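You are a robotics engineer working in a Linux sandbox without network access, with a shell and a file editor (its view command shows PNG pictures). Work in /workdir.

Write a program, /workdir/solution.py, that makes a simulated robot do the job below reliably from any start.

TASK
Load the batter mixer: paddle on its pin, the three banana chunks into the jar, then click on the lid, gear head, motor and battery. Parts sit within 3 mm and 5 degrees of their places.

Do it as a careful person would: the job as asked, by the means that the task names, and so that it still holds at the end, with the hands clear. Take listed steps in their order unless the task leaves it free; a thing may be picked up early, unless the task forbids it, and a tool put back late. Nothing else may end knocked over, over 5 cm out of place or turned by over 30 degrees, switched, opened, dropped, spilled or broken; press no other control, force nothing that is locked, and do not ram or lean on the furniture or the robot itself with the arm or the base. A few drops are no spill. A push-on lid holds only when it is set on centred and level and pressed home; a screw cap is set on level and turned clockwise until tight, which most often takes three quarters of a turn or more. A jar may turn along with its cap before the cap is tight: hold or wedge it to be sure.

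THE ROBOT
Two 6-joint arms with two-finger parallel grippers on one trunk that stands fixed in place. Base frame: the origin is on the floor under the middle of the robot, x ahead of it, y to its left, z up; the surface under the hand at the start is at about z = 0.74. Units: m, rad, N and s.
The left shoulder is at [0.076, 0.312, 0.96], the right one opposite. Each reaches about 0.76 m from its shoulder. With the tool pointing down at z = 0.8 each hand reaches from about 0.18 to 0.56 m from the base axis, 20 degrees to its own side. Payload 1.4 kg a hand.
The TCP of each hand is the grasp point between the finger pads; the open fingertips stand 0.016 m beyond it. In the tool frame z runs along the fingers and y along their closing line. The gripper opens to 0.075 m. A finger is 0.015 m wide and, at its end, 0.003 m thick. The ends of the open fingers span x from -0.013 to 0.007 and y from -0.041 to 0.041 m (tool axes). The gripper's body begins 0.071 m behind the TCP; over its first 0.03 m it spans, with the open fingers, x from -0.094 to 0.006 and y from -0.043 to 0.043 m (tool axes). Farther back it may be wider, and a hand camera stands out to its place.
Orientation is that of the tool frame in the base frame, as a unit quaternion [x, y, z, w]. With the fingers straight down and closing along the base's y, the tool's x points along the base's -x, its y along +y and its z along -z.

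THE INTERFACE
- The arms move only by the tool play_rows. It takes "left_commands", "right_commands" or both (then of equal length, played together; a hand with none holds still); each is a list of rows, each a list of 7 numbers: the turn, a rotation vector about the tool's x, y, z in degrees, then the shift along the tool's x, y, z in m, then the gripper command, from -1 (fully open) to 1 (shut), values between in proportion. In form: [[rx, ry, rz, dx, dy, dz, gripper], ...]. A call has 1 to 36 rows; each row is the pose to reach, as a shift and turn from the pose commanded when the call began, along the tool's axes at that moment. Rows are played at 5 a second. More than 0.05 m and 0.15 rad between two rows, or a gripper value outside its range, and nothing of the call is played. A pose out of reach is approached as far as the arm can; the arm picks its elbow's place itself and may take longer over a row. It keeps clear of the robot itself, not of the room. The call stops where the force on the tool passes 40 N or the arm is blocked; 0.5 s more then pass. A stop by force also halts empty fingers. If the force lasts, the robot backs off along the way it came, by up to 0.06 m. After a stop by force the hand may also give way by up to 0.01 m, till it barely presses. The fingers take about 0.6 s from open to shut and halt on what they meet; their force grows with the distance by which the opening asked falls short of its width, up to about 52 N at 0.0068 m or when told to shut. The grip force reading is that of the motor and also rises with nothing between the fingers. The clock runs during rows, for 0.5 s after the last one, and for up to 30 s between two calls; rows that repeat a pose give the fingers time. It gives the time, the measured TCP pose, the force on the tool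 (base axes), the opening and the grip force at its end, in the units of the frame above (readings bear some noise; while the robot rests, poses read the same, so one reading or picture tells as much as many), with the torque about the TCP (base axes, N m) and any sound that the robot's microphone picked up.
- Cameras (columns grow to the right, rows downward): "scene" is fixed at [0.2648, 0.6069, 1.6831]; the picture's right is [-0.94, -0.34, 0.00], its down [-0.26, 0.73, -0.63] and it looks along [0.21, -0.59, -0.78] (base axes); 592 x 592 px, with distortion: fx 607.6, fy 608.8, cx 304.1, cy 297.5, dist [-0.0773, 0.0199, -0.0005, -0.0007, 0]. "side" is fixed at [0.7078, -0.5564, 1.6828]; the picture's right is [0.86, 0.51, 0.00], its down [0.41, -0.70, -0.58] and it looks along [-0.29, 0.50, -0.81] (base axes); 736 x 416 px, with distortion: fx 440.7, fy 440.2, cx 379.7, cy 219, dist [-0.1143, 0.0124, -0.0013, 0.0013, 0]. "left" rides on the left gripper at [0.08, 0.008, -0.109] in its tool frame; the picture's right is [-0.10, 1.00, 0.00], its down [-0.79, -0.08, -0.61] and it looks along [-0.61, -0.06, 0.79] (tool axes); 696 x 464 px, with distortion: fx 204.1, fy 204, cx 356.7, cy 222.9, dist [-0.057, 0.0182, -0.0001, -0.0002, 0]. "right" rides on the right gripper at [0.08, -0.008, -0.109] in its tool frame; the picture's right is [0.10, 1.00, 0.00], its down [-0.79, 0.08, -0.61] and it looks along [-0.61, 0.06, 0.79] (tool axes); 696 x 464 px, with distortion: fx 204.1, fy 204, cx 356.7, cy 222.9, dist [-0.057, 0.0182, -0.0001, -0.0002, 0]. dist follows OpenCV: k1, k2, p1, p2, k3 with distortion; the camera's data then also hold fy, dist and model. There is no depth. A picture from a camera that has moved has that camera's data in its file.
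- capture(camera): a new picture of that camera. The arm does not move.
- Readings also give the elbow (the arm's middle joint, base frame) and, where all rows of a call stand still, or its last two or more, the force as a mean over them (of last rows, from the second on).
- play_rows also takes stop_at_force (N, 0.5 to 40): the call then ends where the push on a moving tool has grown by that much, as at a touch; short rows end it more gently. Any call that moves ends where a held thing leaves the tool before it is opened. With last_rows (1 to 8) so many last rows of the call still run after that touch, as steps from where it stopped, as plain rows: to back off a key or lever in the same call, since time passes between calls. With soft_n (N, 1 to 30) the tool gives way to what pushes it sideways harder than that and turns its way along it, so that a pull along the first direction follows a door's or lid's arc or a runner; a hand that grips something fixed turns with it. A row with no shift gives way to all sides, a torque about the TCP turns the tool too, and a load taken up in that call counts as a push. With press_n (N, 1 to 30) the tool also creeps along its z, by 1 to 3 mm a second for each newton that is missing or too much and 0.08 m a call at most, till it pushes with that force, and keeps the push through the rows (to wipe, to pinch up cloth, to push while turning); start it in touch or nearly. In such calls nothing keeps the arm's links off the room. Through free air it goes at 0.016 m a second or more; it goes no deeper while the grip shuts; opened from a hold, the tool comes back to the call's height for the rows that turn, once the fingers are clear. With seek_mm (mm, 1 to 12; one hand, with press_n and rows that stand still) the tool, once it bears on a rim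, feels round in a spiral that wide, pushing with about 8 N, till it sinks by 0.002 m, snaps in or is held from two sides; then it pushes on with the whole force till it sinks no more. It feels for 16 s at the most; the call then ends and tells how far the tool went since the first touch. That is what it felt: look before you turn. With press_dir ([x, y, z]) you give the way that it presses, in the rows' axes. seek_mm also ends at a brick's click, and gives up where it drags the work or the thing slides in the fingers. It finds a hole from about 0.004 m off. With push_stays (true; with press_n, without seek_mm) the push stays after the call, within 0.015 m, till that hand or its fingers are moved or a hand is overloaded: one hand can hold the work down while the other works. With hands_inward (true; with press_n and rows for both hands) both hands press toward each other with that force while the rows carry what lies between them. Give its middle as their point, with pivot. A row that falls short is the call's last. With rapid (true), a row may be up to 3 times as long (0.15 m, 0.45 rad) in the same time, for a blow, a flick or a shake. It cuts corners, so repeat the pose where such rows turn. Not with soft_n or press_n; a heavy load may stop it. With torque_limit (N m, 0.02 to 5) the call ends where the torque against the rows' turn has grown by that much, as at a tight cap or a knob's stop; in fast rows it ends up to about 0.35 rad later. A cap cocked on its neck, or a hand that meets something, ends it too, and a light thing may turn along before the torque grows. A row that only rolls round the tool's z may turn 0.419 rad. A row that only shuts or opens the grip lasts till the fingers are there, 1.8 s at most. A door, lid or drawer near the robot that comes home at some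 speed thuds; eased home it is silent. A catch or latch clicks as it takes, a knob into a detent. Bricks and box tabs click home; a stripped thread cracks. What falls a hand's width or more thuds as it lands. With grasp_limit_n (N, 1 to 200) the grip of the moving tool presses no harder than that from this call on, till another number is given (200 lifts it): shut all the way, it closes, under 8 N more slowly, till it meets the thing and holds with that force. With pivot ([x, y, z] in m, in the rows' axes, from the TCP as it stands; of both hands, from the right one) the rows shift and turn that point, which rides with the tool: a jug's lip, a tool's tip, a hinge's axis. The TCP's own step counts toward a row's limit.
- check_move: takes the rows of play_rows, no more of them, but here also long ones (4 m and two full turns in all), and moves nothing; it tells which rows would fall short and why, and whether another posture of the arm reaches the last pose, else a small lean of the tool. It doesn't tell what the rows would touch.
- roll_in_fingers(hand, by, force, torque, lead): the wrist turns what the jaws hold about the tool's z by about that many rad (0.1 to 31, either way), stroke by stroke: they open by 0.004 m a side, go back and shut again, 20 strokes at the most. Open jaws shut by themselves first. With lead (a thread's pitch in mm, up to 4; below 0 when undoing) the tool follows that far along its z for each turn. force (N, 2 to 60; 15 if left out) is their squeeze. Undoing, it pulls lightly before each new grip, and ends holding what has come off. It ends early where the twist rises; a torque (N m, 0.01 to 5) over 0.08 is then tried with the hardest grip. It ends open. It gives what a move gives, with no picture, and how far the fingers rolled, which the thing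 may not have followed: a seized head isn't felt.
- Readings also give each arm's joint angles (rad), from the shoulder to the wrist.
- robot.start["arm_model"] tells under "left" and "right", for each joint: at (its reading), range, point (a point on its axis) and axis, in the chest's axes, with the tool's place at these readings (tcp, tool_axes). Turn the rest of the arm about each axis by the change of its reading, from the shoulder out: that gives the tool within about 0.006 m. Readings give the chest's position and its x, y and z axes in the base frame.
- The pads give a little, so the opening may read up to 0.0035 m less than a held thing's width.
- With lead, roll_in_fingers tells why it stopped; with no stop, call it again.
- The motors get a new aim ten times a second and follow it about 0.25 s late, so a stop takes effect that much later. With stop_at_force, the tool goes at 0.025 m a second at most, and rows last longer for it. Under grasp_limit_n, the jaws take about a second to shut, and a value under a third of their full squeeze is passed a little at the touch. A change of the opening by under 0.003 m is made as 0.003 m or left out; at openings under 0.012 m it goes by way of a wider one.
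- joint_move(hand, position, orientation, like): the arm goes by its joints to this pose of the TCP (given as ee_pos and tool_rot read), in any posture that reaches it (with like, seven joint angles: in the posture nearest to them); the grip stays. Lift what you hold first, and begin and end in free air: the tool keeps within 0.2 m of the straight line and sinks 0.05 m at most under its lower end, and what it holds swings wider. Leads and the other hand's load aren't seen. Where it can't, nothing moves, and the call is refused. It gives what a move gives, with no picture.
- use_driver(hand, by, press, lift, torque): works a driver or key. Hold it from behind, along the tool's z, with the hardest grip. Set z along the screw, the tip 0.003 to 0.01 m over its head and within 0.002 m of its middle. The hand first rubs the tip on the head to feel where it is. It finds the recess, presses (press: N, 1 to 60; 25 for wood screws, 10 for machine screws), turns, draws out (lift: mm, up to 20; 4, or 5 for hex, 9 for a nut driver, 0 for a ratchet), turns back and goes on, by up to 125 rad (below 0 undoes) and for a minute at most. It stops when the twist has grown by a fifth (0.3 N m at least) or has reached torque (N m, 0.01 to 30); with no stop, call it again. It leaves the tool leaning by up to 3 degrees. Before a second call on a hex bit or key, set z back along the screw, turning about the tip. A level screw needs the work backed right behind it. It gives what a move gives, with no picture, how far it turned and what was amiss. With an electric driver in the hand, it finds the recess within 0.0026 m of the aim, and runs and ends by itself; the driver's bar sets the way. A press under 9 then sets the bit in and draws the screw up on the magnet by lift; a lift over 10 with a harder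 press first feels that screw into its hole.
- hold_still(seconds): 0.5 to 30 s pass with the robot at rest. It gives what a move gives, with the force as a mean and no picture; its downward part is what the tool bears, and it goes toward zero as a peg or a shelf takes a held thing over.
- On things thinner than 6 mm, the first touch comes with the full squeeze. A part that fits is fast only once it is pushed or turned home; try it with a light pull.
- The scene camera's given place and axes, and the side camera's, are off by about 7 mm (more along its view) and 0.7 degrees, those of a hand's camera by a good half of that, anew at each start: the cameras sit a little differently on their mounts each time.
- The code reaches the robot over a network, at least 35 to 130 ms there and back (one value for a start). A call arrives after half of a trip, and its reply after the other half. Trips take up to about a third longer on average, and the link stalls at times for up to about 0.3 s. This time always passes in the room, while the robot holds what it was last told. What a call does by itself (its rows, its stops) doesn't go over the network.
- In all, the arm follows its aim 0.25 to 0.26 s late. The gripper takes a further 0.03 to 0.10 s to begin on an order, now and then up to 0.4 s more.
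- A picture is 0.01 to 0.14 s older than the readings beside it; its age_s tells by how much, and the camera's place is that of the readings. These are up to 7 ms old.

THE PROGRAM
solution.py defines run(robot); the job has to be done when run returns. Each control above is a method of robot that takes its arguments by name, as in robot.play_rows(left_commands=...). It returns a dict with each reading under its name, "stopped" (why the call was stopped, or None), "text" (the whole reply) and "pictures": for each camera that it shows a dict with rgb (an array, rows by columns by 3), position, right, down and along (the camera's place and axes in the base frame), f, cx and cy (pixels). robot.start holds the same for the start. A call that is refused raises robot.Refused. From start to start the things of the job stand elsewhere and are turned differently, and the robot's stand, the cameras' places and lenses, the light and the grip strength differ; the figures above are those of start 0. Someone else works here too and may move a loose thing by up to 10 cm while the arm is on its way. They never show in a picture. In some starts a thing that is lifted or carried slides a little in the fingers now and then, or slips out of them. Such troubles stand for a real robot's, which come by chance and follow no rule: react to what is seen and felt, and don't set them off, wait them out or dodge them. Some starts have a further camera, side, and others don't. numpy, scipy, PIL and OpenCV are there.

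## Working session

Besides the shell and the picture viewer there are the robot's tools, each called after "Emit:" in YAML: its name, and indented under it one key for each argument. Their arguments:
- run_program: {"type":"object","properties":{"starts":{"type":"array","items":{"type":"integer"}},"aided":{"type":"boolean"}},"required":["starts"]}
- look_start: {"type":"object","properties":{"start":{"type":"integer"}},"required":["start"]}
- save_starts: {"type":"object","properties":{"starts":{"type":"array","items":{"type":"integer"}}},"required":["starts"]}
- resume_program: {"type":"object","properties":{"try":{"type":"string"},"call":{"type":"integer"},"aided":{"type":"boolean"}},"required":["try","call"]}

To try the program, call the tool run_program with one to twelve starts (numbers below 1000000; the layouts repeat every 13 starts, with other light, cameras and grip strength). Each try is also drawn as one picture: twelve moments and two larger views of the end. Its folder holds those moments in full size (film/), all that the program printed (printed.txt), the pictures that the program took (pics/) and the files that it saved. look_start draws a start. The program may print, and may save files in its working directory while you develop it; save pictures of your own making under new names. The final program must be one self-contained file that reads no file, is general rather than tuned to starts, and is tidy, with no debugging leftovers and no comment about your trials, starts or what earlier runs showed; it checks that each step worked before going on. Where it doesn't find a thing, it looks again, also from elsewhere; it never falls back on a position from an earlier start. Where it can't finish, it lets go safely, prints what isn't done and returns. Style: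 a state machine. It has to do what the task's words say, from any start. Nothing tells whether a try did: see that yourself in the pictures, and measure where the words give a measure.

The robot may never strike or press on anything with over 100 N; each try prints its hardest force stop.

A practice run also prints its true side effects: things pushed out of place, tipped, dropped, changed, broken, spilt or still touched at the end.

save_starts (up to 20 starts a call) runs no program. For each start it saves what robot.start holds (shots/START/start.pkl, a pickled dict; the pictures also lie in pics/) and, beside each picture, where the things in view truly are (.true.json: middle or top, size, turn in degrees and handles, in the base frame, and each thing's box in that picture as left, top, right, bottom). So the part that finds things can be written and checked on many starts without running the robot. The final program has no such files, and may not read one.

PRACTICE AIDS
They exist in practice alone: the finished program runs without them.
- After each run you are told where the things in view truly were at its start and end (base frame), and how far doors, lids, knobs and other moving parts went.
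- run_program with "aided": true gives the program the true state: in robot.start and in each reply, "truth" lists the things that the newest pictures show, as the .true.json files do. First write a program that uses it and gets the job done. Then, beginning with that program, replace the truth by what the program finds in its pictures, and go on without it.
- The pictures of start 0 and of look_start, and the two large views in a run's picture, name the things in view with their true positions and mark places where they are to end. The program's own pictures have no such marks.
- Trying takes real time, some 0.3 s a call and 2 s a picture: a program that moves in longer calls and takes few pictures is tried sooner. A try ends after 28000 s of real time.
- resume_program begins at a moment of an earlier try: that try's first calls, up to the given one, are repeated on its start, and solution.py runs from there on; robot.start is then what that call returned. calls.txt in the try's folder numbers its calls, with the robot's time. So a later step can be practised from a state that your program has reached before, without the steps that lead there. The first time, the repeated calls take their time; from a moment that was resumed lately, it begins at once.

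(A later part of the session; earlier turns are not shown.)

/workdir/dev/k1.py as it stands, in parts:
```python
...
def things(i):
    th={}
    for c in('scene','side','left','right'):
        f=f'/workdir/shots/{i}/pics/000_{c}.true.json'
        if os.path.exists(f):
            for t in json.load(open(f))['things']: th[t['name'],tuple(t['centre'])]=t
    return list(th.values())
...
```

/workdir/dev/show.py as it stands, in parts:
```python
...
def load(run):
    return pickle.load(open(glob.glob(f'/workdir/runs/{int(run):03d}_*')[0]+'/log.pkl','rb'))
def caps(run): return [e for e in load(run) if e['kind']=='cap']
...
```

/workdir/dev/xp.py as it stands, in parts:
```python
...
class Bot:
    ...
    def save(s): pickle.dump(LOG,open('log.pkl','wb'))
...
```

```bash
cd /workdir/dev; cat cal.py; cat k1.py; cat show.py
```

```text
# offline calibration helpers: parametric profiles and plain gradient edge fitting
from base import *
from show import *
from scipy.ndimage import map_coordinates
class Prof:
    def __init__(s,rows,solid=None):
        s.v=np.array([r[:2] for r in rows],float)/1000
        s.fl=[r[2] for r in rows]   # flags: s silhouette circle, c crease circle, l limb of the following segment, a always
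        d=np.diff(s.v,axis=0);s.n=np.c_[d[:,1],-d[:,0]];s.n/=np.linalg.norm(s.n,axis=1)[:,None]+1e-12
        poly=s.v if solid is None else np.array(solid)/1000
        m=np.zeros((440,340),np.uint8);pp=np.r_[poly,poly[::-1]*[-1,1]]
        cv2.fillPoly(m,[np.round((pp*4000+[8,8])*16).astype(np.int32)],1,shift=4)
        s.m=cv2.erode(m,np.ones((5,5),np.uint8));s.size=np.hypot(2*s.v[:,0].max(),s.v[:,1].max())
    def hides(s,P,eye):
        d=eye-P;L=np.linalg.norm(d,axis=1);d=d/L[:,None]
        c=np.array([0,0,s.v[:,1].max()/2]);t0=((c-P)*d).sum(1)
        t=np.clip(t0[:,None]+np.linspace(-.5,.5,70)*s.size,0,L[:,None])
        X=P[:,None]+t[...,None]*d[:,None]
        i=np.clip(X[...,2]*4000+8.5,0,439).astype(int);j=np.clip(np.hypot(X[...,0],X[...,1])*4000+8.5,0,339).astype(int)
        return s.m[i,j].any(1)
    def samples(s,eye,step):
        """returns rows (kind, index, parameter)"""
        rho=np.hypot(*eye[:2]);out=[]
        for i,(r,z) in enumerate(s.v):
            f=s.fl[i]
            if r>0 and set(f)&set('sca'):
                n=max(12,int(2*np.pi*r/step));a=(np.arange(n)+.5)*2*np.pi/n
                fr=[s.n[k,0]*(rho*np.cos(a)-r)+s.n[k,1]*(eye[2]-z)>0 for k in (i-1,min(i,len(s.n)-1))]
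                m=np.zeros(n,bool)
                if 's' in f: m|=fr[0]!=fr[1]
                if 'c' in f: m|=fr[0]&fr[1]
                if 'a' in f: m[:]=True
                out+=[(0,i,x) for x in a[m]]
            if 'l' in f and abs(s.n[i,0])>.05 and abs((r*s.n[i,0]-s.n[i,1]*(eye[2]-z))/(s.n[i,0]*rho))<.98:
                n=max(1,int(np.linalg.norm(s.v[i+1]-s.v[i])/step))
                out+=[(sg,i,(k+.5)/n) for k in range(n) for sg in(1,-1)]
        return np.array(out)
    def points(s,S,eye):
        rho=np.hypot(*eye[:2]);a0=np.arctan2(eye[1],eye[0]);i=S[:,1].astype(int);limb=S[:,0]!=0
        j=np.minimum(i,len(s.n)-1);n=s.n[j];d=s.v[j+1]-s.v[j]
        rz_=s.v[i]+np.where(limb,S[:,2],0)[:,None]*d
        with np.errstate(all='ignore'): al=np.arccos(np.clip((rz_[:,0]*n[:,0]-n[:,1]*(eye[2]-rz_[:,1]))/(n[:,0]*rho),-1,1))
        a=a0+np.where(limb,S[:,0]*al,S[:,2]);c,sn=np.cos(a),np.sin(a)
        P=np.c_[rz_[:,0]*c,rz_[:,0]*sn,rz_[:,1]]
        t=np.where(limb[:,None],np.c_[d[:,0]*c,d[:,0]*sn,d[:,1]],np.c_[-sn,c,0*c]);t/=np.linalg.norm(t,axis=1)[:,None]
        return P,t
def profiles(g):
    return {
 'gear head':Prof([(0,g['g_sd'],''),(g['g_sr'],g['g_sd'],''),(g['g_sr'],0,'s'),(g['g_r'],0,'sl'),(g['g_r'],g['g_z1'],'sl'),(g['g_r2'],g['g_z2'],'s'),(g['g_r3'],g['g_z2'],'cl'),(g['g_r3'],g['g_z3'],'sl'),(g['g_r4'],g['g_h'],'s'),(0,g['g_h'],'')]),
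 'splash lid':Prof([(0,0,''),(g['l_rp'],0,''),(g['l_rp'],g['l_z0'],''),(g['l_r'],g['l_z0'],'sl'),(g['l_r'],g['l_z1'],'s'),(g['l_r1'],g['l_z1b'],'c'),(g['l_rh'],g['l_zh'],'cl'),(g['l_rh'],g['l_h'],'s'),(g['l_rb'],g['l_h'],'a'),(g['l_rb'],20,''),(0,20,'')]),
 'battery pack':Prof([(0,g['b_sd'],''),(g['b_sr'],g['b_sd'],''),(g['b_sr'],0,'s'),(g['b_r'],0,'sl'),(g['b_r'],g['b_z1'],'sl'),(g['b_r']-1.2,g['b_z2'],'sl'),(g['b_r2'],g['b_h'],'s'),(g['b_r3'],g['b_h'],'c'),(0,g['b_h'],'')]),
 'motor unit':Prof([(0,g['m_sd'],''),(g['m_sr'],g['m_sd'],''),(g['m_sr'],0,'sc'),(g['m_r'],0,'sl'),(g['m_r'],g['m_z1'],'cl'),(g['m_r'],g['m_z2'],'cl'),(g['m_r'],g['m_z3'],'sl'),(g['m_r4'],g['m_z4'],'s'),(g['m_r5'],g['m_z4'],'cl'),(g['m_r5'],g['m_z5'],'sl'),(g['m_r6'],g['m_h'],'s'),(0,g['m_h'],'')]),
 'mixer jar':Prof([(0,0,''),(g['j_r'],0,'sl'),(g['j_r'],g['j_z1'],'s'),(g['j_r1'],g['j_z1b'],'l'),(g['j_r2'],g['j_h'],'a'),(g['j_r3'],g['j_h'],''),(g['j_ro'],g['j_zo'],'a'),(g['j_rb'],g['j_zo'],''),(g['j_rb'],g['j_zb'],'s'),(g['j_rp'],g['j_zb'],'l'),(g['j_rp'],g['j_zp'],'s'),(0,g['j_zp'],'')],solid=[(0,0),(58,0),(58,g['j_z1']),(g['j_ro'],g['j_z1']),(g['j_ro'],g['j_zo']),(0,g['j_zo'])]),
 'mixing paddle':Prof([(0,0,''),(g['p_r'],0,'sl'),(g['p_r'],g['p_z1'],'s'),(g['p_r2'],g['p_z1'],'l'),(g['p_r2'],g['p_z2'],'sl'),(g['p_r3'],g['p_h'],'s'),(0,g['p_h'],'')]),
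 'banana chunk':Prof([(0,0,''),(g['c_r'],0,'sl'),(g['c_r'],g['c_h'],'s'),(0,g['c_h'],'')]),
 'banana saucer':Prof([(0,0,''),(50,0,''),(g['s_r'],g['s_h'],'a'),(50,5,''),(0,5,'')]),
    }
G=dict(g_sd=20,g_sr=18.5,g_r=26,g_z1=27,g_r2=22,g_z2=32,g_r3=11,g_z3=41.5,g_r4=9,g_h=44,
 l_rp=49,l_z0=8,l_r=57,l_z1=12,l_r1=47,l_z1b=12,l_rh=17.5,l_zh=12,l_h=34,l_rb=5.5,
 b_sd=10,b_sr=16,b_r=23.5,b_z1=31,b_z2=34,b_r2=19,b_h=36,b_r3=8,
 m_sd=12,m_sr=12,m_r=23.5,m_z1=26,m_z2=54,m_z3=76,m_r4=21.5,m_z4=78,m_r5=15,m_z5=86,m_r6=13,m_h=88,
 j_r=58,j_z1=6,j_r1=51,j_z1b=7,j_r2=54,j_r3=51,j_h=100,j_ro=48,j_zo=20,j_rb=8,j_zb=22,j_rp=3,j_zp=50,
 p_r=8,p_z1=70,p_r2=4.5,p_z2=89,p_r3=3,p_h=92,c_r=14,c_h=27,s_r=75,s_h=12)
def true_pose(t):
    R=rz(np.radians(t['yaw']))@ry(np.radians(t['tilt']));c=np.array(t['centre'])
    p=c-R[:,2]*t['size'][2]/2
    if t['tilt']==0: p[2]=t['foot_top_z'][0]
    return pose(R,p)
def grip_mask(shape,h):
    m=np.zeros(shape[:2],np.uint8)
    for poly in ([(302,190),(310,200),(305,290),(400,290),(400,200),(412,192),(450,240),(505,300),(540,464),(170,464),(188,300),(250,240)],) if h=='right' else ([(302,196),(312,205),(312,290),(408,290),(406,200),(416,186),(460,235),(540,300),(540,464),(170,464),(205,300),(255,245)],):
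        cv2.fillPoly(m,[np.array(poly)],1)
    return m
def edges(img,uv,n,w):
    s=np.arange(-w-1,w+1.01,0.5);X=uv[:,None]+s[None,:,None]*n[:,None]
    t=np.c_[-n[:,1],n[:,0]]
    v=sum(cv2.remap(img,(X[...,0]+k*t[:,:1]).astype(np.float32),(X[...,1]+k*t[:,1:]).astype(np.float32),cv2.INTER_CUBIC) for k in(-1,0,1))/3
    g=np.linalg.norm(v[:,2:]-v[:,:-2],axis=2);s=s[1:-1]
    k=np.argmax((g*np.exp(-.5*(s/(w*.8))**2))[:,1:-1],1)+1;i=np.arange(len(k))
    a,b,c=g[i,k-1],g[i,k],g[i,k+1];good=(b>=a)&(b>=c)
    return s[k]+.25*np.clip((a-c)/np.minimum(a-2*b+c,-1e-6),-2,2),b*good
def measure(pic,img,Tc,objs,PR,w,mask=None):
    out=[]
    for k,(name,To) in enumerate(objs):
        eye=(inv(To)@Tc)[:3,3];dist=np.linalg.norm(eye)
        if (inv(Tc)@To)[2,3]<0.04: continue
        S=PR[name].samples(eye,max(0.0008,2.5*dist/pic['f']))
        P,t=PR[name].points(S,eye);W=P@To[:3,:3].T+To[:3,3];keep=np.ones(len(P),bool)
        for n2,T2 in objs:
            if n2=='banana saucer' : continue
            keep&=~PR[n2].hides((W-T2[:3,3])@T2[:3,:3],(inv(T2)@Tc)[:3,3])
        uv=proj(pic,W,Tc);d=proj(pic,W+1e-4*t@To[:3,:3].T,Tc)-uv;n=np.c_[d[:,1],-d[:,0]]/np.linalg.norm(d,axis=1)[:,None]
        H,Wd=img.shape[:2];keep&=(uv>w+3).all(1)&(uv[:,0]<Wd-w-4)&(uv[:,1]<H-w-4)&(((W-Tc[:3,3])@Tc[:3,2])>0.03)
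        if mask is not None: keep&=mask[np.clip(uv[:,1],0,H-1).astype(int),np.clip(uv[:,0],0,Wd-1).astype(int)]==0
        if keep.sum()<5: continue
        o,st=edges(img,uv[keep],n[keep],w)
        out.append(dict(k=k,S=S[keep],uv=uv[keep],n=n[keep],to=uv[keep]+o[:,None]*n[keep],w=np.clip((st-2)/12,0,1),st=st))
    return out
def delta(T,x):
    return T@pose(rotv(x[3:]),x[:3])
def resid(pic,Tc,objs,PR,ms):
    r=[]
    for m in ms:
        name,To=objs[m['k']];P,_=PR[name].points(m['S'],(inv(To)@Tc)[:3,3])
        r.append(((proj(pic,P@To[:3,:3].T+To[:3,3],Tc)-m['to'])*m['n']).sum(1))
    return np.concatenate(r)
def fit_cam(pic,Tc,objs,PR,mask,ws=(14,14,10,10,7,7,5,4,3,2,2)):
    img=pic['rgb'].astype(np.float32)
    for w in ws:
        im=cv2.GaussianBlur(img,(0,0),max(0.5,w/7))
        ms=measure(pic,im,Tc,objs,PR,w,mask);wt=np.concatenate([m['w'] for m in ms])
        r=resid(pic,Tc,objs,PR,ms);J=np.stack([(resid(pic,delta(Tc,e*1e-5),objs,PR,ms)-r)/1e-5 for e in np.eye(6)],1)
        x=np.zeros(6)
        for _ in range(6):
            ww=wt/(1+((r+J@x)/(w*.3))**2)
            x=-np.linalg.solve(J.T@(J*ww[:,None])+np.diag([1e5]*3+[3e3]*3)*w/2,J.T@(ww*r))
        Tc=delta(Tc,x)
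    return Tc,np.median(abs(r+J@x)[wt>.3])
def draw(pic,Tc,objs,PR,mask=None,box=None,sc=2):
    ms=measure(pic,pic['rgb'].astype(np.float32),Tc,objs,PR,2,mask)
    im=pic['rgb'];x0=y0=0
    if box: x0,y0=box[:2];im=im[box[1]:box[3],box[0]:box[2]]
    im=cv2.resize(im,None,fx=sc,fy=sc,interpolation=cv2.INTER_CUBIC)
    for m in ms:
        for u in m['uv']: cv2.circle(im,tuple(np.round(((u-[x0,y0]+.5)*sc-.5)*16).astype(int)),int(8+sc*2),(255,0,0),-1,cv2.LINE_AA,4)
    return im
# fit true camera poses of the saved start pictures (offline ground truth)
from cal import *
import json,os,sys
g=pickle.load(open('ba4.pkl','rb'))[0];PR=profiles(g)
def things(i):
    th={}
    for c in('scene','side','left','right'):
        f=f'/workdir/shots/{i}/pics/000_{c}.true.json'
        if os.path.exists(f):
            for t in json.load(open(f))['things']: th[t['name'],tuple(t['centre'])]=t
    return list(th.values())
def coarse(pic,T,objs,mask,R=26):
    img=cv2.GaussianBlur(pic['rgb'].astype(np.float32),(0,0),1.2)
    ms=measure(pic,img,T,objs,PR,1,mask)
    if not ms: return None
    uv=np.concatenate([m['uv'] for m in ms]);n=np.concatenate([m['n'] for m in ms])
    gx=cv2.Sobel(img,-1,1,0)/8;gy=cv2.Sobel(img,-1,0,1)/8
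    s=np.mgrid[-R:R+1:1.5,-R:R+1:1.5].reshape(2,-1).T;X=(uv[None]+s[:,None]).astype(np.float32)
    a=cv2.remap(gx,X,None,1);b=cv2.remap(gy,X,None,1)
    gn=np.linalg.norm(a*n[:,:1]+b*n[:,1:],axis=2);gt=np.linalg.norm(b*n[:,:1]-a*n[:,1:],axis=2)
    sc=((gn-gt)/(gn+gt+6)).mean(1);d=s[sc.argmax()]
    r=rays_c(pic,[uv.mean(0),uv.mean(0)+d]);r/=np.linalg.norm(r,axis=1)[:,None]
    return T@pose(rotv(np.cross(r[1],r[0])),[0,0,0])
if __name__=='__main__':
  out=pickle.load(open('k1.pkl','rb')) if os.path.exists('k1.pkl') else {}
  for i in sorted(map(int,os.listdir('/workdir/shots'))):
    s=pickle.load(open(f'/workdir/shots/{i}/start.pkl','rb'));objs=[(t['name'],true_pose(t)) for t in things(i) if t['name'] in PR]
    for c,pic in s['pictures'].items():
        if (i,c) in out: continue
        mask=grip_mask(pic['rgb'].shape,c) if c in BASE else None
        T=coarse(pic,cam_T(pic),objs,mask)
        if T is None: continue
        try: T,e=fit_cam(pic,T,objs,PR,mask,ws=(5,4,3,2,2))
        except Exception: continue
        out[i,c]=(T,e)
  pickle.dump(out,open('k1.pkl','wb'))
  print(np.round(sorted(e for T,e in out.values()),2))
import sys,pickle,glob
from PIL import Image,ImageDraw
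import numpy as np
def load(run):
    return pickle.load(open(glob.glob(f'/workdir/runs/{int(run):03d}_*')[0]+'/log.pkl','rb'))
def caps(run): return [e for e in load(run) if e['kind']=='cap']
def sheet(ims,out='/tmp/s.png',cols=3,labels=None):
    ims=[Image.fromarray(i) if isinstance(i,np.ndarray) else i for i in ims]
    w=max(i.width for i in ims);h=max(i.height for i in ims);cols=min(cols,len(ims))
    W=Image.new('RGB',(w*cols,h*((len(ims)+cols-1)//cols)))
    for k,i in enumerate(ims):
        W.paste(i,((k%cols)*w,(k//cols)*h))
        if labels: ImageDraw.Draw(W).text(((k%cols)*w+4,(k//cols)*h+4),str(labels[k]),fill=(255,0,255))
    W.save(out)
if __name__=='__main__':
    c=caps(sys.argv[1]);idx=eval(sys.argv[2]);
    crop=eval(sys.argv[3]) if len(sys.argv)>3 else None;sc=float(sys.argv[4]) if len(sys.argv)>4 else 1
    cols=int(sys.argv[5]) if len(sys.argv)>5 else 3
    ims=[]
    for i in idx:
        im=Image.fromarray(c[i]['r']['pictures'][c[i]['cam']]['rgb'])
        if crop: im=im.crop(crop)
        ims.append(im.resize((int(im.width*sc),int(im.height*sc)),Image.BICUBIC))
    sheet(ims,cols=cols,labels=[f"{i} {c[i]['tag']}" for i in idx])
```

View /workdir/start0/pics/000_scene.png

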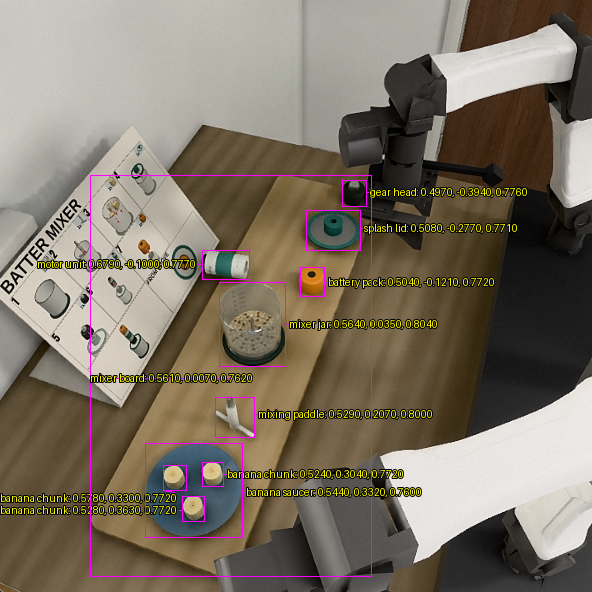

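```bash
cd /workdir/dev; cat > lay.py <<'E'
from k1 import things
import numpy as np
for i in range(13):
    th=things(i)+things(i+13);seen={}
    for t in th: seen[t['name'],tuple(np.round(t['centre'],2))]=t
    print(i,' | '.join(f"{t['name'].split()[0 if t['name'].split()[0] in('gear','motor','battery') else -1][:5]} {t['centre'][0]:.3f},{t['centre'][1]:.3f}"+(f",z{t['centre'][2]:.3f} t{t['tilt']} y{t['yaw']}" if t['tilt'] else (f" y{t['yaw']}" if 'board' in t['name'] or 'padd' in t['name'] or 'leaf' in t['name'] else '')) for k,t in sorted(seen.items()) if 'chunk' not in t['name']))
E
python3 lay.py; cat ../shots/0/pics/000_scene.true.json | head -c 1500
```

```text
0 sauce 0.544,0.332 | batte 0.504,-0.121 | gear 0.497,-0.394 | board 0.561,0.007 y-90.0 | jar 0.564,0.035 | paddl 0.529,0.207 y-15.0 | motor 0.679,-0.100,z0.777 t90 y9.0 | lid 0.508,-0.277
1 sauce 0.509,0.312 | batte 0.591,-0.367 | gear 0.490,-0.434 | board 0.519,-0.013 y-91.0 | jar 0.540,0.006 | paddl 0.492,0.187 y-16.0 | motor 0.592,-0.184,z0.777 t90 y142.0 | lid 0.460,-0.296
2 sauce 0.507,0.292 | batte 0.570,-0.439 | gear 0.448,-0.267 | board 0.528,-0.033 y-89.0 | jar 0.567,-0.097 | paddl 0.494,0.166 y-14.0 | motor 0.574,0.101,z0.777 t90 y130.0 | lid 0.591,-0.313
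3 sauce 0.499,0.423 | batte 0.581,-0.345,z0.767 t28 y107.0 | gear 0.586,-0.147 | jar 0.505,0.120 | paddl 0.486,0.298 y-14.0 | motor 0.532,-0.067,z0.777 t90 y-89.0 | lid 0.467,-0.186
4 sauce 0.502,0.327 | batte 0.610,-0.370 | gear 0.443,-0.394 | board 0.518,0.002 y-90.0 | jar 0.566,-0.007 | paddl 0.487,0.202 y-15.0 | motor 0.623,-0.178,z0.777 t90 y139.0 | lid 0.446,-0.173
5 sauce 0.505,0.325 | batte 0.568,-0.386 | gear 0.444,-0.447,z0.771 t25 y-136.0 | jar 0.520,0.028 | paddl 0.490,0.200 y-15.0 | motor 0.614,-0.125,z0.777 t90 y159.0 | lid 0.531,-0.277
6 sauce 0.555,0.375 | batte 0.571,-0.351 | gear 0.495,-0.346 | board 0.570,0.050 y-90.0 | jar 0.528,0.062 | paddl 0.540,0.250 y-15.0 | motor 0.665,0.045,z0.777 t90 y9.0 | lid 0.571,-0.191
7 sauce 0.489,0.385 | batte 0.611,-0.174 | gear 0.494,-0.353 | jar 0.546,0.055 | paddl 0.480,0.260 y-12.0 | motor 0.589,-0.079,z0.777 t90 y133.0 | lid 0.477,-0.225
8 sauce 0.505,0.225 | batte 0.637,-0.389 | gear 0.435,-0.548,z0.770 t24 y-140.0 | jar 0.497,-0.138 | paddl 0.490,0.100 y-15.0 | motor 0.621,-0.100,z0.777 t90 y78.0 | lid 0.465,-0.384
9 sauce 0.503,0.272 | batte 0.565,-0.313 | gear 0.607,-0.423 | board 0.510,-0.053 y-91.0 | jar 0.506,-0.036 | paddl 0.485,0.147 y-16.0 | motor 0.502,-0.162,z0.777 t90 y-155.0 | lid 0.448,-0.336
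10 sauce 0.551,0.321 | batte 0.527,-0.473,z0.763 t92 y-54.0 | gear 0.650,-0.362 | jar 0.557,0.056 | paddl 0.532,0.197 y-17.0 | motor 0.531,-0.160,z0.777 t90 y-166.0 | lid 0.507,-0.304
11 sauce 0.493,0.244 | batte 0.467,-0.404 | gear 0.578,-0.389 | board 0.522,-0.080 y-87.0 | jar 0.582,-0.118 | paddl 0.484,0.118 y-12.0 | motor 0.574,-0.259,z0.777 t90 y-141.0 | lid 0.473,-0.284
12 sauce 0.500,0.379 | batte 0.539,-0.365 | gear 0.567,-0.223 | board 0.511,0.054 y-91.0 | jar 0.540,0.091 | paddl 0.484,0.254 y-16.0 | motor 0.597,-0.125,z0.777 t90 y-47.0 | lid 0.431,-0.260
{"time_s": 0.0, "things": [{"name": "mixer jar", "centre": [0.564, 0.035, 0.804], "size": [0.116, 0.116, 0.1], "yaw": 48.0, "tilt": 0, "foot_top_z": [0.754, 0.854], "box": [219, 282, 285, 366]}, {"name": "mixing paddle", "centre": [0.529, 0.207, 0.8], "size": [0.08, 0.016, 0.092], "yaw": -15.0, "tilt": 0, "foot_top_z": [0.754, 0.846], "box": [215, 397, 254, 437]}, {"name": "banana chunk", "centre": [0.528, 0.363, 0.772], "size": [0.029, 0.028, 0.027], "yaw": -90.0, "tilt": 0, "foot_top_z": [0.759, 0.786], "box": [182, 496, 204, 521]}, {"name": "banana chunk", "centre": [0.524, 0.304, 0.772], "size": [0.029, 0.028, 0.027], "yaw": -40.0, "tilt": 0, "foot_top_z": [0.759, 0.786], "box": [202, 462, 223, 486]}, {"name": "banana chunk", "centre": [0.578, 0.33, 0.772], "size": [0.029, 0.028, 0.027], "yaw": 10.0, "tilt": 0, "foot_top_z": [0.759, 0.786], "box": [163, 465, 186, 490]}, {"name": "splash lid", "centre": [0.508, -0.277, 0.771], "size": [0.114, 0.114, 0.034], "yaw": -90.0, "tilt": 0, "foot_top_z": [0.754, 0.788], "box": [306, 210, 360, 250]}, {"name": "gear head", "centre": [0.497, -0.394, 0.776], "size": [0.052, 0.052, 0.044], "yaw": -120.0, "tilt": 0, "foot_top_z": [0.754, 0.798], "box": [342, 180, 366, 206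]}, {"name": "motor unit", "centre": [0.679, -0.1, 0.777], "size": [0.047, 0.047, 0.088], "yaw": 9.0, "tilt": 90, "foot_top_z": [0.754, 0.801], "box": [202, 250, 249, 279]}, {"name": "battery pack", "centre": [0.504, -0.121, 0.772], "size": [0.047, 0.047, 0.036], "yaw": 
```

```bash
cd /workdir/dev; python3 - <<'E'
from show import *
c=caps(4);print([(i,e['cam'],e['tag']) for i,e in enumerate(c)])
E
python3 show.py 4 "[0,2,4,6,8,10]" "(0,0,696,464)" 0.9 3; cat e2.py
```

```text
[(0, 'right', 'gear head high'), (1, 'right', 'gear head top'), (2, 'right', 'gear head 15'), (3, 'right', 'gear head 40'), (4, 'right', 'splash lid high'), (5, 'right', 'splash lid top'), (6, 'right', 'splash lid 15'), (7, 'right', 'splash lid 40'), (8, 'right', 'battery pack high'), (9, 'right', 'battery pack top'), (10, 'right', 'battery pack 15'), (11, 'right', 'battery pack 40'), (12, 'right', 'motor'), (13, 'right', 'jar r'), (14, 'right', 'jar r2'), (15, 'left', 'l0'), (16, 'left', 'saucer'), (17, 'left', 'saucer2'), (18, 'left', 'paddle'), (19, 'left', 'paddle2'), (20, 'left', 'paddle3'), (21, 'left', 'jar l'), (22, 'left', 'jar l2'), (23, 'left', 'jar l3'), (24, 'right', 'other'), (25, 'scene', 'other'), (26, 'side', 'other')]
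def run(robot):
    np.set_printoptions(precision=4,suppress=True,linewidth=150)
    b=Bot(robot);D=np.radians
    tr={t['name']:t for t in robot.start['truth']}
    def view(h,p,tilt,tag,dh=0,roll=0,via=True):
        T=pose(tool_rot(az(h,p)+D(dh),D(tilt),D(roll)),p)
        if not ok(ik(h,T)): print('no',tag,ik(h,T));return
        b.go(h,T,hold=2);b.cap(h,tag);print(tag,len(LOG),*b.err(h))
    def up(h,z=0.93):
        T=b.cmd[h].copy();T[2,3]=max(z,T[2,3]);T[0,3]-=0.02;b.go(h,T)
    for h in BASE: b.jm(h,b.cmd[h])
    h='right'
    for name,top in [('gear head',0.798),('splash lid',0.788),('battery pack',0.79)]:
        c=np.array(tr[name]['centre']);u=unit(np.r_[c[:2]-BASE[h][:2],0])
        view(h,np.r_[c[:2],top+0.09],5,name+' high')
        view(h,np.r_[c[:2],top+0.03]+0.045*u*0.5,10,name+' top')
        view(h,np.r_[c[:2],top+0.03],15,name+' 15')
        view(h,np.r_[c[:2],top+0.025]+0.02*u,40,name+' 40')
        up(h)
    c=np.array(tr['motor unit']['centre']);u=unit(np.r_[c[:2]-BASE[h][:2],0])
    view(h,np.r_[c[:2],0.86]-0.05*u,40,'motor');up(h,0.95)
    c=np.array(tr['mixer jar']['centre']);u=unit(np.r_[c[:2]-BASE[h][:2],0])
    view(h,np.r_[c[:2],0.95]-0.05*u,30,'jar r')
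    view(h,np.r_[c[:2],0.90],40,'jar r2')
    up(h,0.97);b.go(h,pose(tool_rot(0,0),[0.3,-0.35,0.98]))
    h='left'
    view(h,np.array([0.42,0.3,0.95]),10,'l0')
    c=np.array(tr['banana saucer']['centre']);u=unit(np.r_[c[:2]-BASE[h][:2],0])
    view(h,np.r_[c[:2],0.85],10,'saucer');view(h,np.r_[c[:2],0.82],30,'saucer2');up(h)
    c=np.array(tr['mixing paddle']['centre']);u=unit(np.r_[c[:2]-BASE[h][:2],0])
    view(h,np.r_[c[:2],0.90],10,'paddle');view(h,np.r_[c[:2],0.85],30,'paddle2');view(h,np.r_[c[:2],0.83],40,'paddle3');up(h,0.95)
    c=np.array(tr['mixer jar']['centre']);u=unit(np.r_[c[:2]-BASE[h][:2],0])
    view(h,np.r_[c[:2],0.95],35,'jar l')
    view(h,np.r_[c[:2],0.90],28,'jar l2')
    view(h,np.r_[c[:2],0.885]+0.03*u,35,'jar l3')
    b.cap('right','other');b.cap('scene','other');b.cap('side','other')
    b.save()
```

```bash
cd /workdir/dev; python3 show.py 4 "[3,7,12,14,17,20]" "(0,0,696,464)" 0.9 3
```

```text
(no output)
```

View /tmp/s.png

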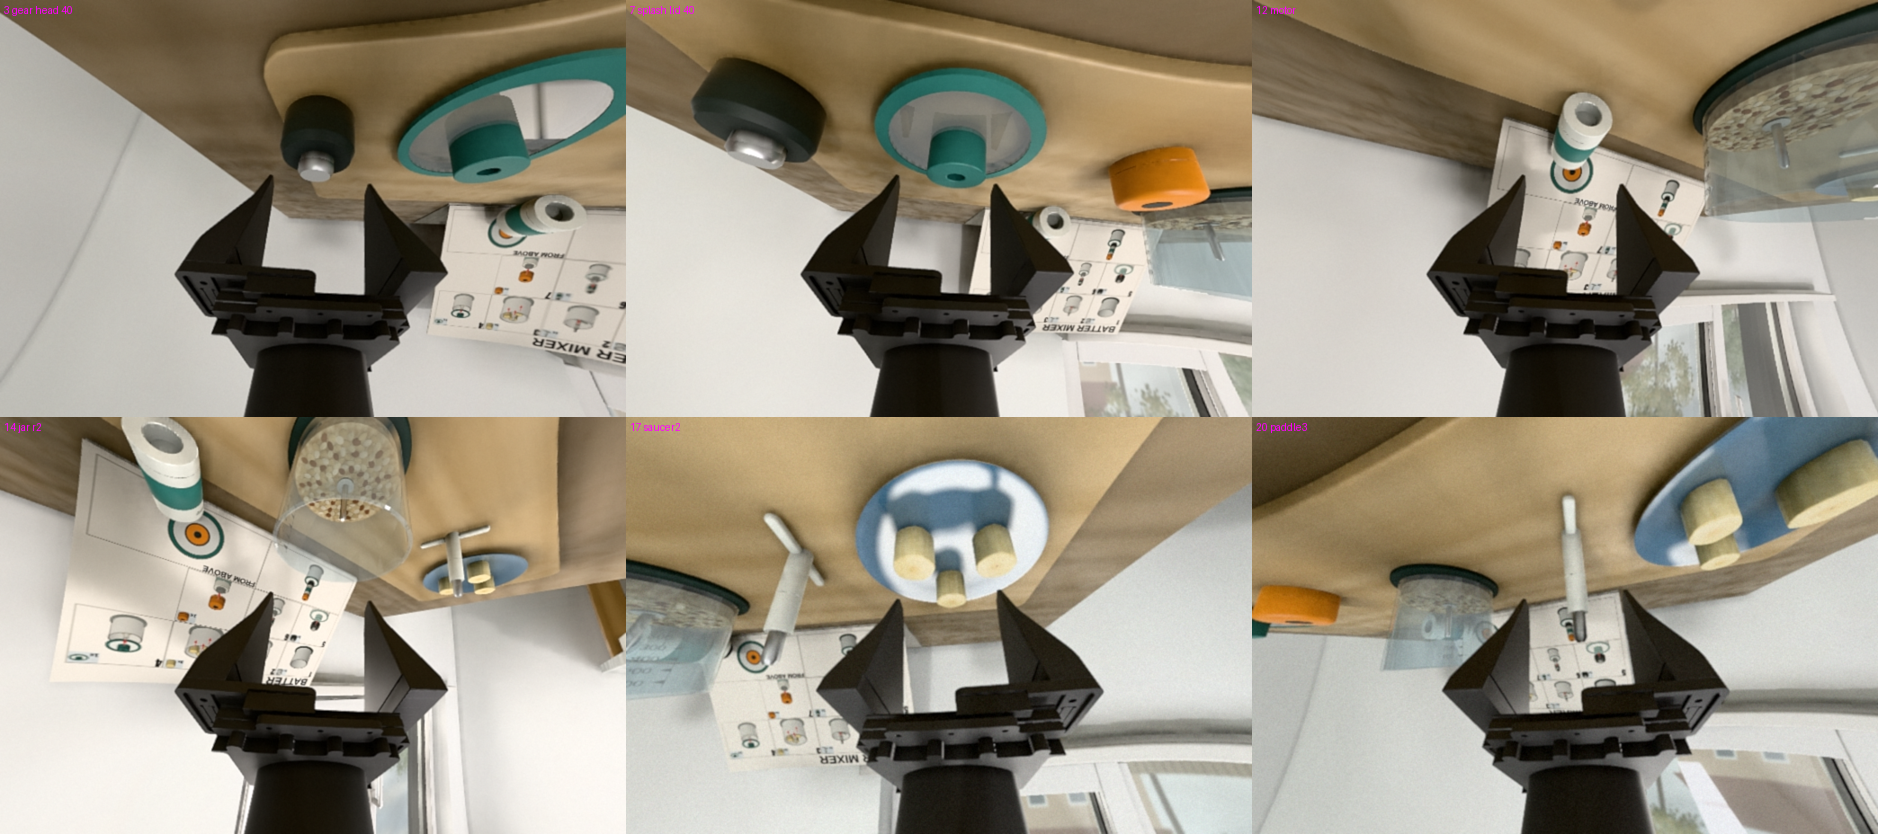

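```bash
cd /workdir/dev; cat e4.py; cat ../runs/007_start1/printed.txt | cut -c1-170 | head -80; tail -3 ../runs/007_start1/calls.txt
```

```text
def run(robot):
    b=Bot(robot);D=np.radians;rng=np.random.default_rng(0)
    for h in BASE: b.jm(h,b.cmd[h])
    band=D([.5,1.3,1.3,1.0,.4,.5]);out=[]
    def both(seq):
        kw={}
        for h in BASE:
            C=b.cmd[h];rows=[]
            for q in seq[h]:
                T=fk(h,q);Dl=inv(C)@T;rows.append([*np.degrees(logr(Dl[:3,:3])).tolist(),*Dl[:3,3].tolist(),-1])
            kw[h+'_commands']=rows;b.cmd[h]=T
        return b.note('rows',robot.play_rows(**kw))
    for mode,(d,z,t) in enumerate([(.55,.92,40),(.55,.92,40),(.42,.9,15),(.55,.92,40)]):
        q0={}
        for h in BASE:
            T=pose(tool_rot(0,D(t)),[d,BASE[h][1]*1.1,z]);b.go(h,T,hold=3);q0[h]=ik(h,T)
        for k in range(40):
            qb={h:read_q(b.last,h) for h in BASE};seq={};st={}
            for h in BASE:
                sg=np.where(rng.random(6)<.5+np.clip((q0[h]-qb[h])/.06,-.45,.45),1,-1)
                st[h]=sg*(band*rng.uniform(.5,1.5,6)+D(rng.uniform(0,.6,6)))*(1.2 if mode==3 else 1)
                if mode in(0,2): seq[h]=[qb[h]+st[h]*.5,qb[h]+st[h],qb[h]+st[h]]
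                if mode==1: seq[h]=[qb[h]+st[h]*f for f in(.5,.7,.85,1,1)]
                if mode==3: seq[h]=[qb[h]+st[h]*.5,qb[h]+st[h],qb[h]+st[h]*.5,qb[h]]
            r=both(seq);qa={h:read_q(r,h) for h in BASE}
            if mode<3: r2=both({h:[qa[h]] for h in BASE})
            else: r2=r
            for h in BASE: out.append((mode,h,qb[h],st[h],qa[h],read_q(r2,h),r[h+'_force'],r[h+'_moment']))
        pickle.dump(out,open('fr.pkl','wb'))
288 337.9 s play_rows
289 339.3 s play_rows
290 340.8 s play_rows
```

```bash
cd /workdir/dev; cat plot.py; python3 - <<'E'
import pickle,numpy as np
from PIL import Image,ImageDraw
o=pickle.load(open('../runs/007_start1/fr.pkl','rb'))
W=Image.new('RGB',(1800,900),'white');d=ImageDraw.Draw(W)
col=['red','blue','green','orange']
for j in range(6):
    x0,y0=(j%3)*600+300,(j//3)*450+225
    d.line([x0-290,y0,x0+290,y0],fill='gray');d.line([x0,y0-220,x0,y0+220],fill='gray')
    for k in range(-3,4):
        d.line([x0+k*95,y0-220,x0+k*95,y0+220],fill=(230,230,230));d.line([x0-290,y0+k*140,x0+290,y0+k*140],fill=(230,230,230)) if abs(k)<2 else 0
    d.text((x0-280,y0-215),f'j{j+1} x: cmd (95px/deg) y: moved (140px/deg)',fill='black')
    for m,h,qb,st,qa,q2,F,M in o:
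        x=np.degrees(st[j]);y=np.degrees(qa[j]-qb[j])
        if abs(y)<1.55: d.ellipse([x0+x*95-2,y0-y*140-2,x0+x*95+2,y0-y*140+2],fill=col[m] if h=='left' else None,outline=col[m])
W.save('/tmp/s.png')
E
```

```text
import numpy as np,cv2
COL=[(220,0,0),(0,140,0),(0,0,230),(200,140,0),(150,0,150),(0,150,150),(0,0,0),(120,120,120)]
def scatter(series,title='',xl=None,yl=None,size=(300,260),line=False):
    W,H=size;im=np.full((H,W,3),255,np.uint8)
    ax=np.concatenate([np.ravel(s[0]) for s in series]);ay=np.concatenate([np.ravel(s[1]) for s in series])
    xl=xl or (ax.min()-1e-9,ax.max()+1e-9);yl=yl or (ay.min()-1e-9,ay.max()+1e-9)
    fx=lambda x:int(34+(x-xl[0])/(xl[1]-xl[0])*(W-42));fy=lambda y:int(H-18-(y-yl[0])/(yl[1]-yl[0])*(H-36))
    def ticks(a,b):
        s=10**np.floor(np.log10((b-a)/4));s*=[1,2,5,10][int(np.searchsorted([1.5,3,7],(b-a)/4/s))];return np.arange(np.ceil(a/s)*s,b,s)
    for t in ticks(*xl): cv2.line(im,(fx(t),16),(fx(t),H-18),(220,)*3);cv2.putText(im,f'{t:.3g}' if abs(t)>1e-9 else '0',(fx(t)-8,H-5),0,.33,(0,0,0))
    for t in ticks(*yl): cv2.line(im,(34,fy(t)),(W-8,fy(t)),(220,)*3);cv2.putText(im,f'{t:.3g}' if abs(t)>1e-9 else '0',(1,fy(t)+3),0,.33,(0,0,0))
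    for k,s in enumerate(series):
        P=[(fx(x),fy(y)) for x,y in zip(*s[:2])]
        for p in P: cv2.circle(im,p,2,COL[k%8],-1)
        if line: cv2.polylines(im,[np.array(P)],False,COL[k%8])
    cv2.putText(im,title,(40,12),0,.4,(0,0,0));return im
```

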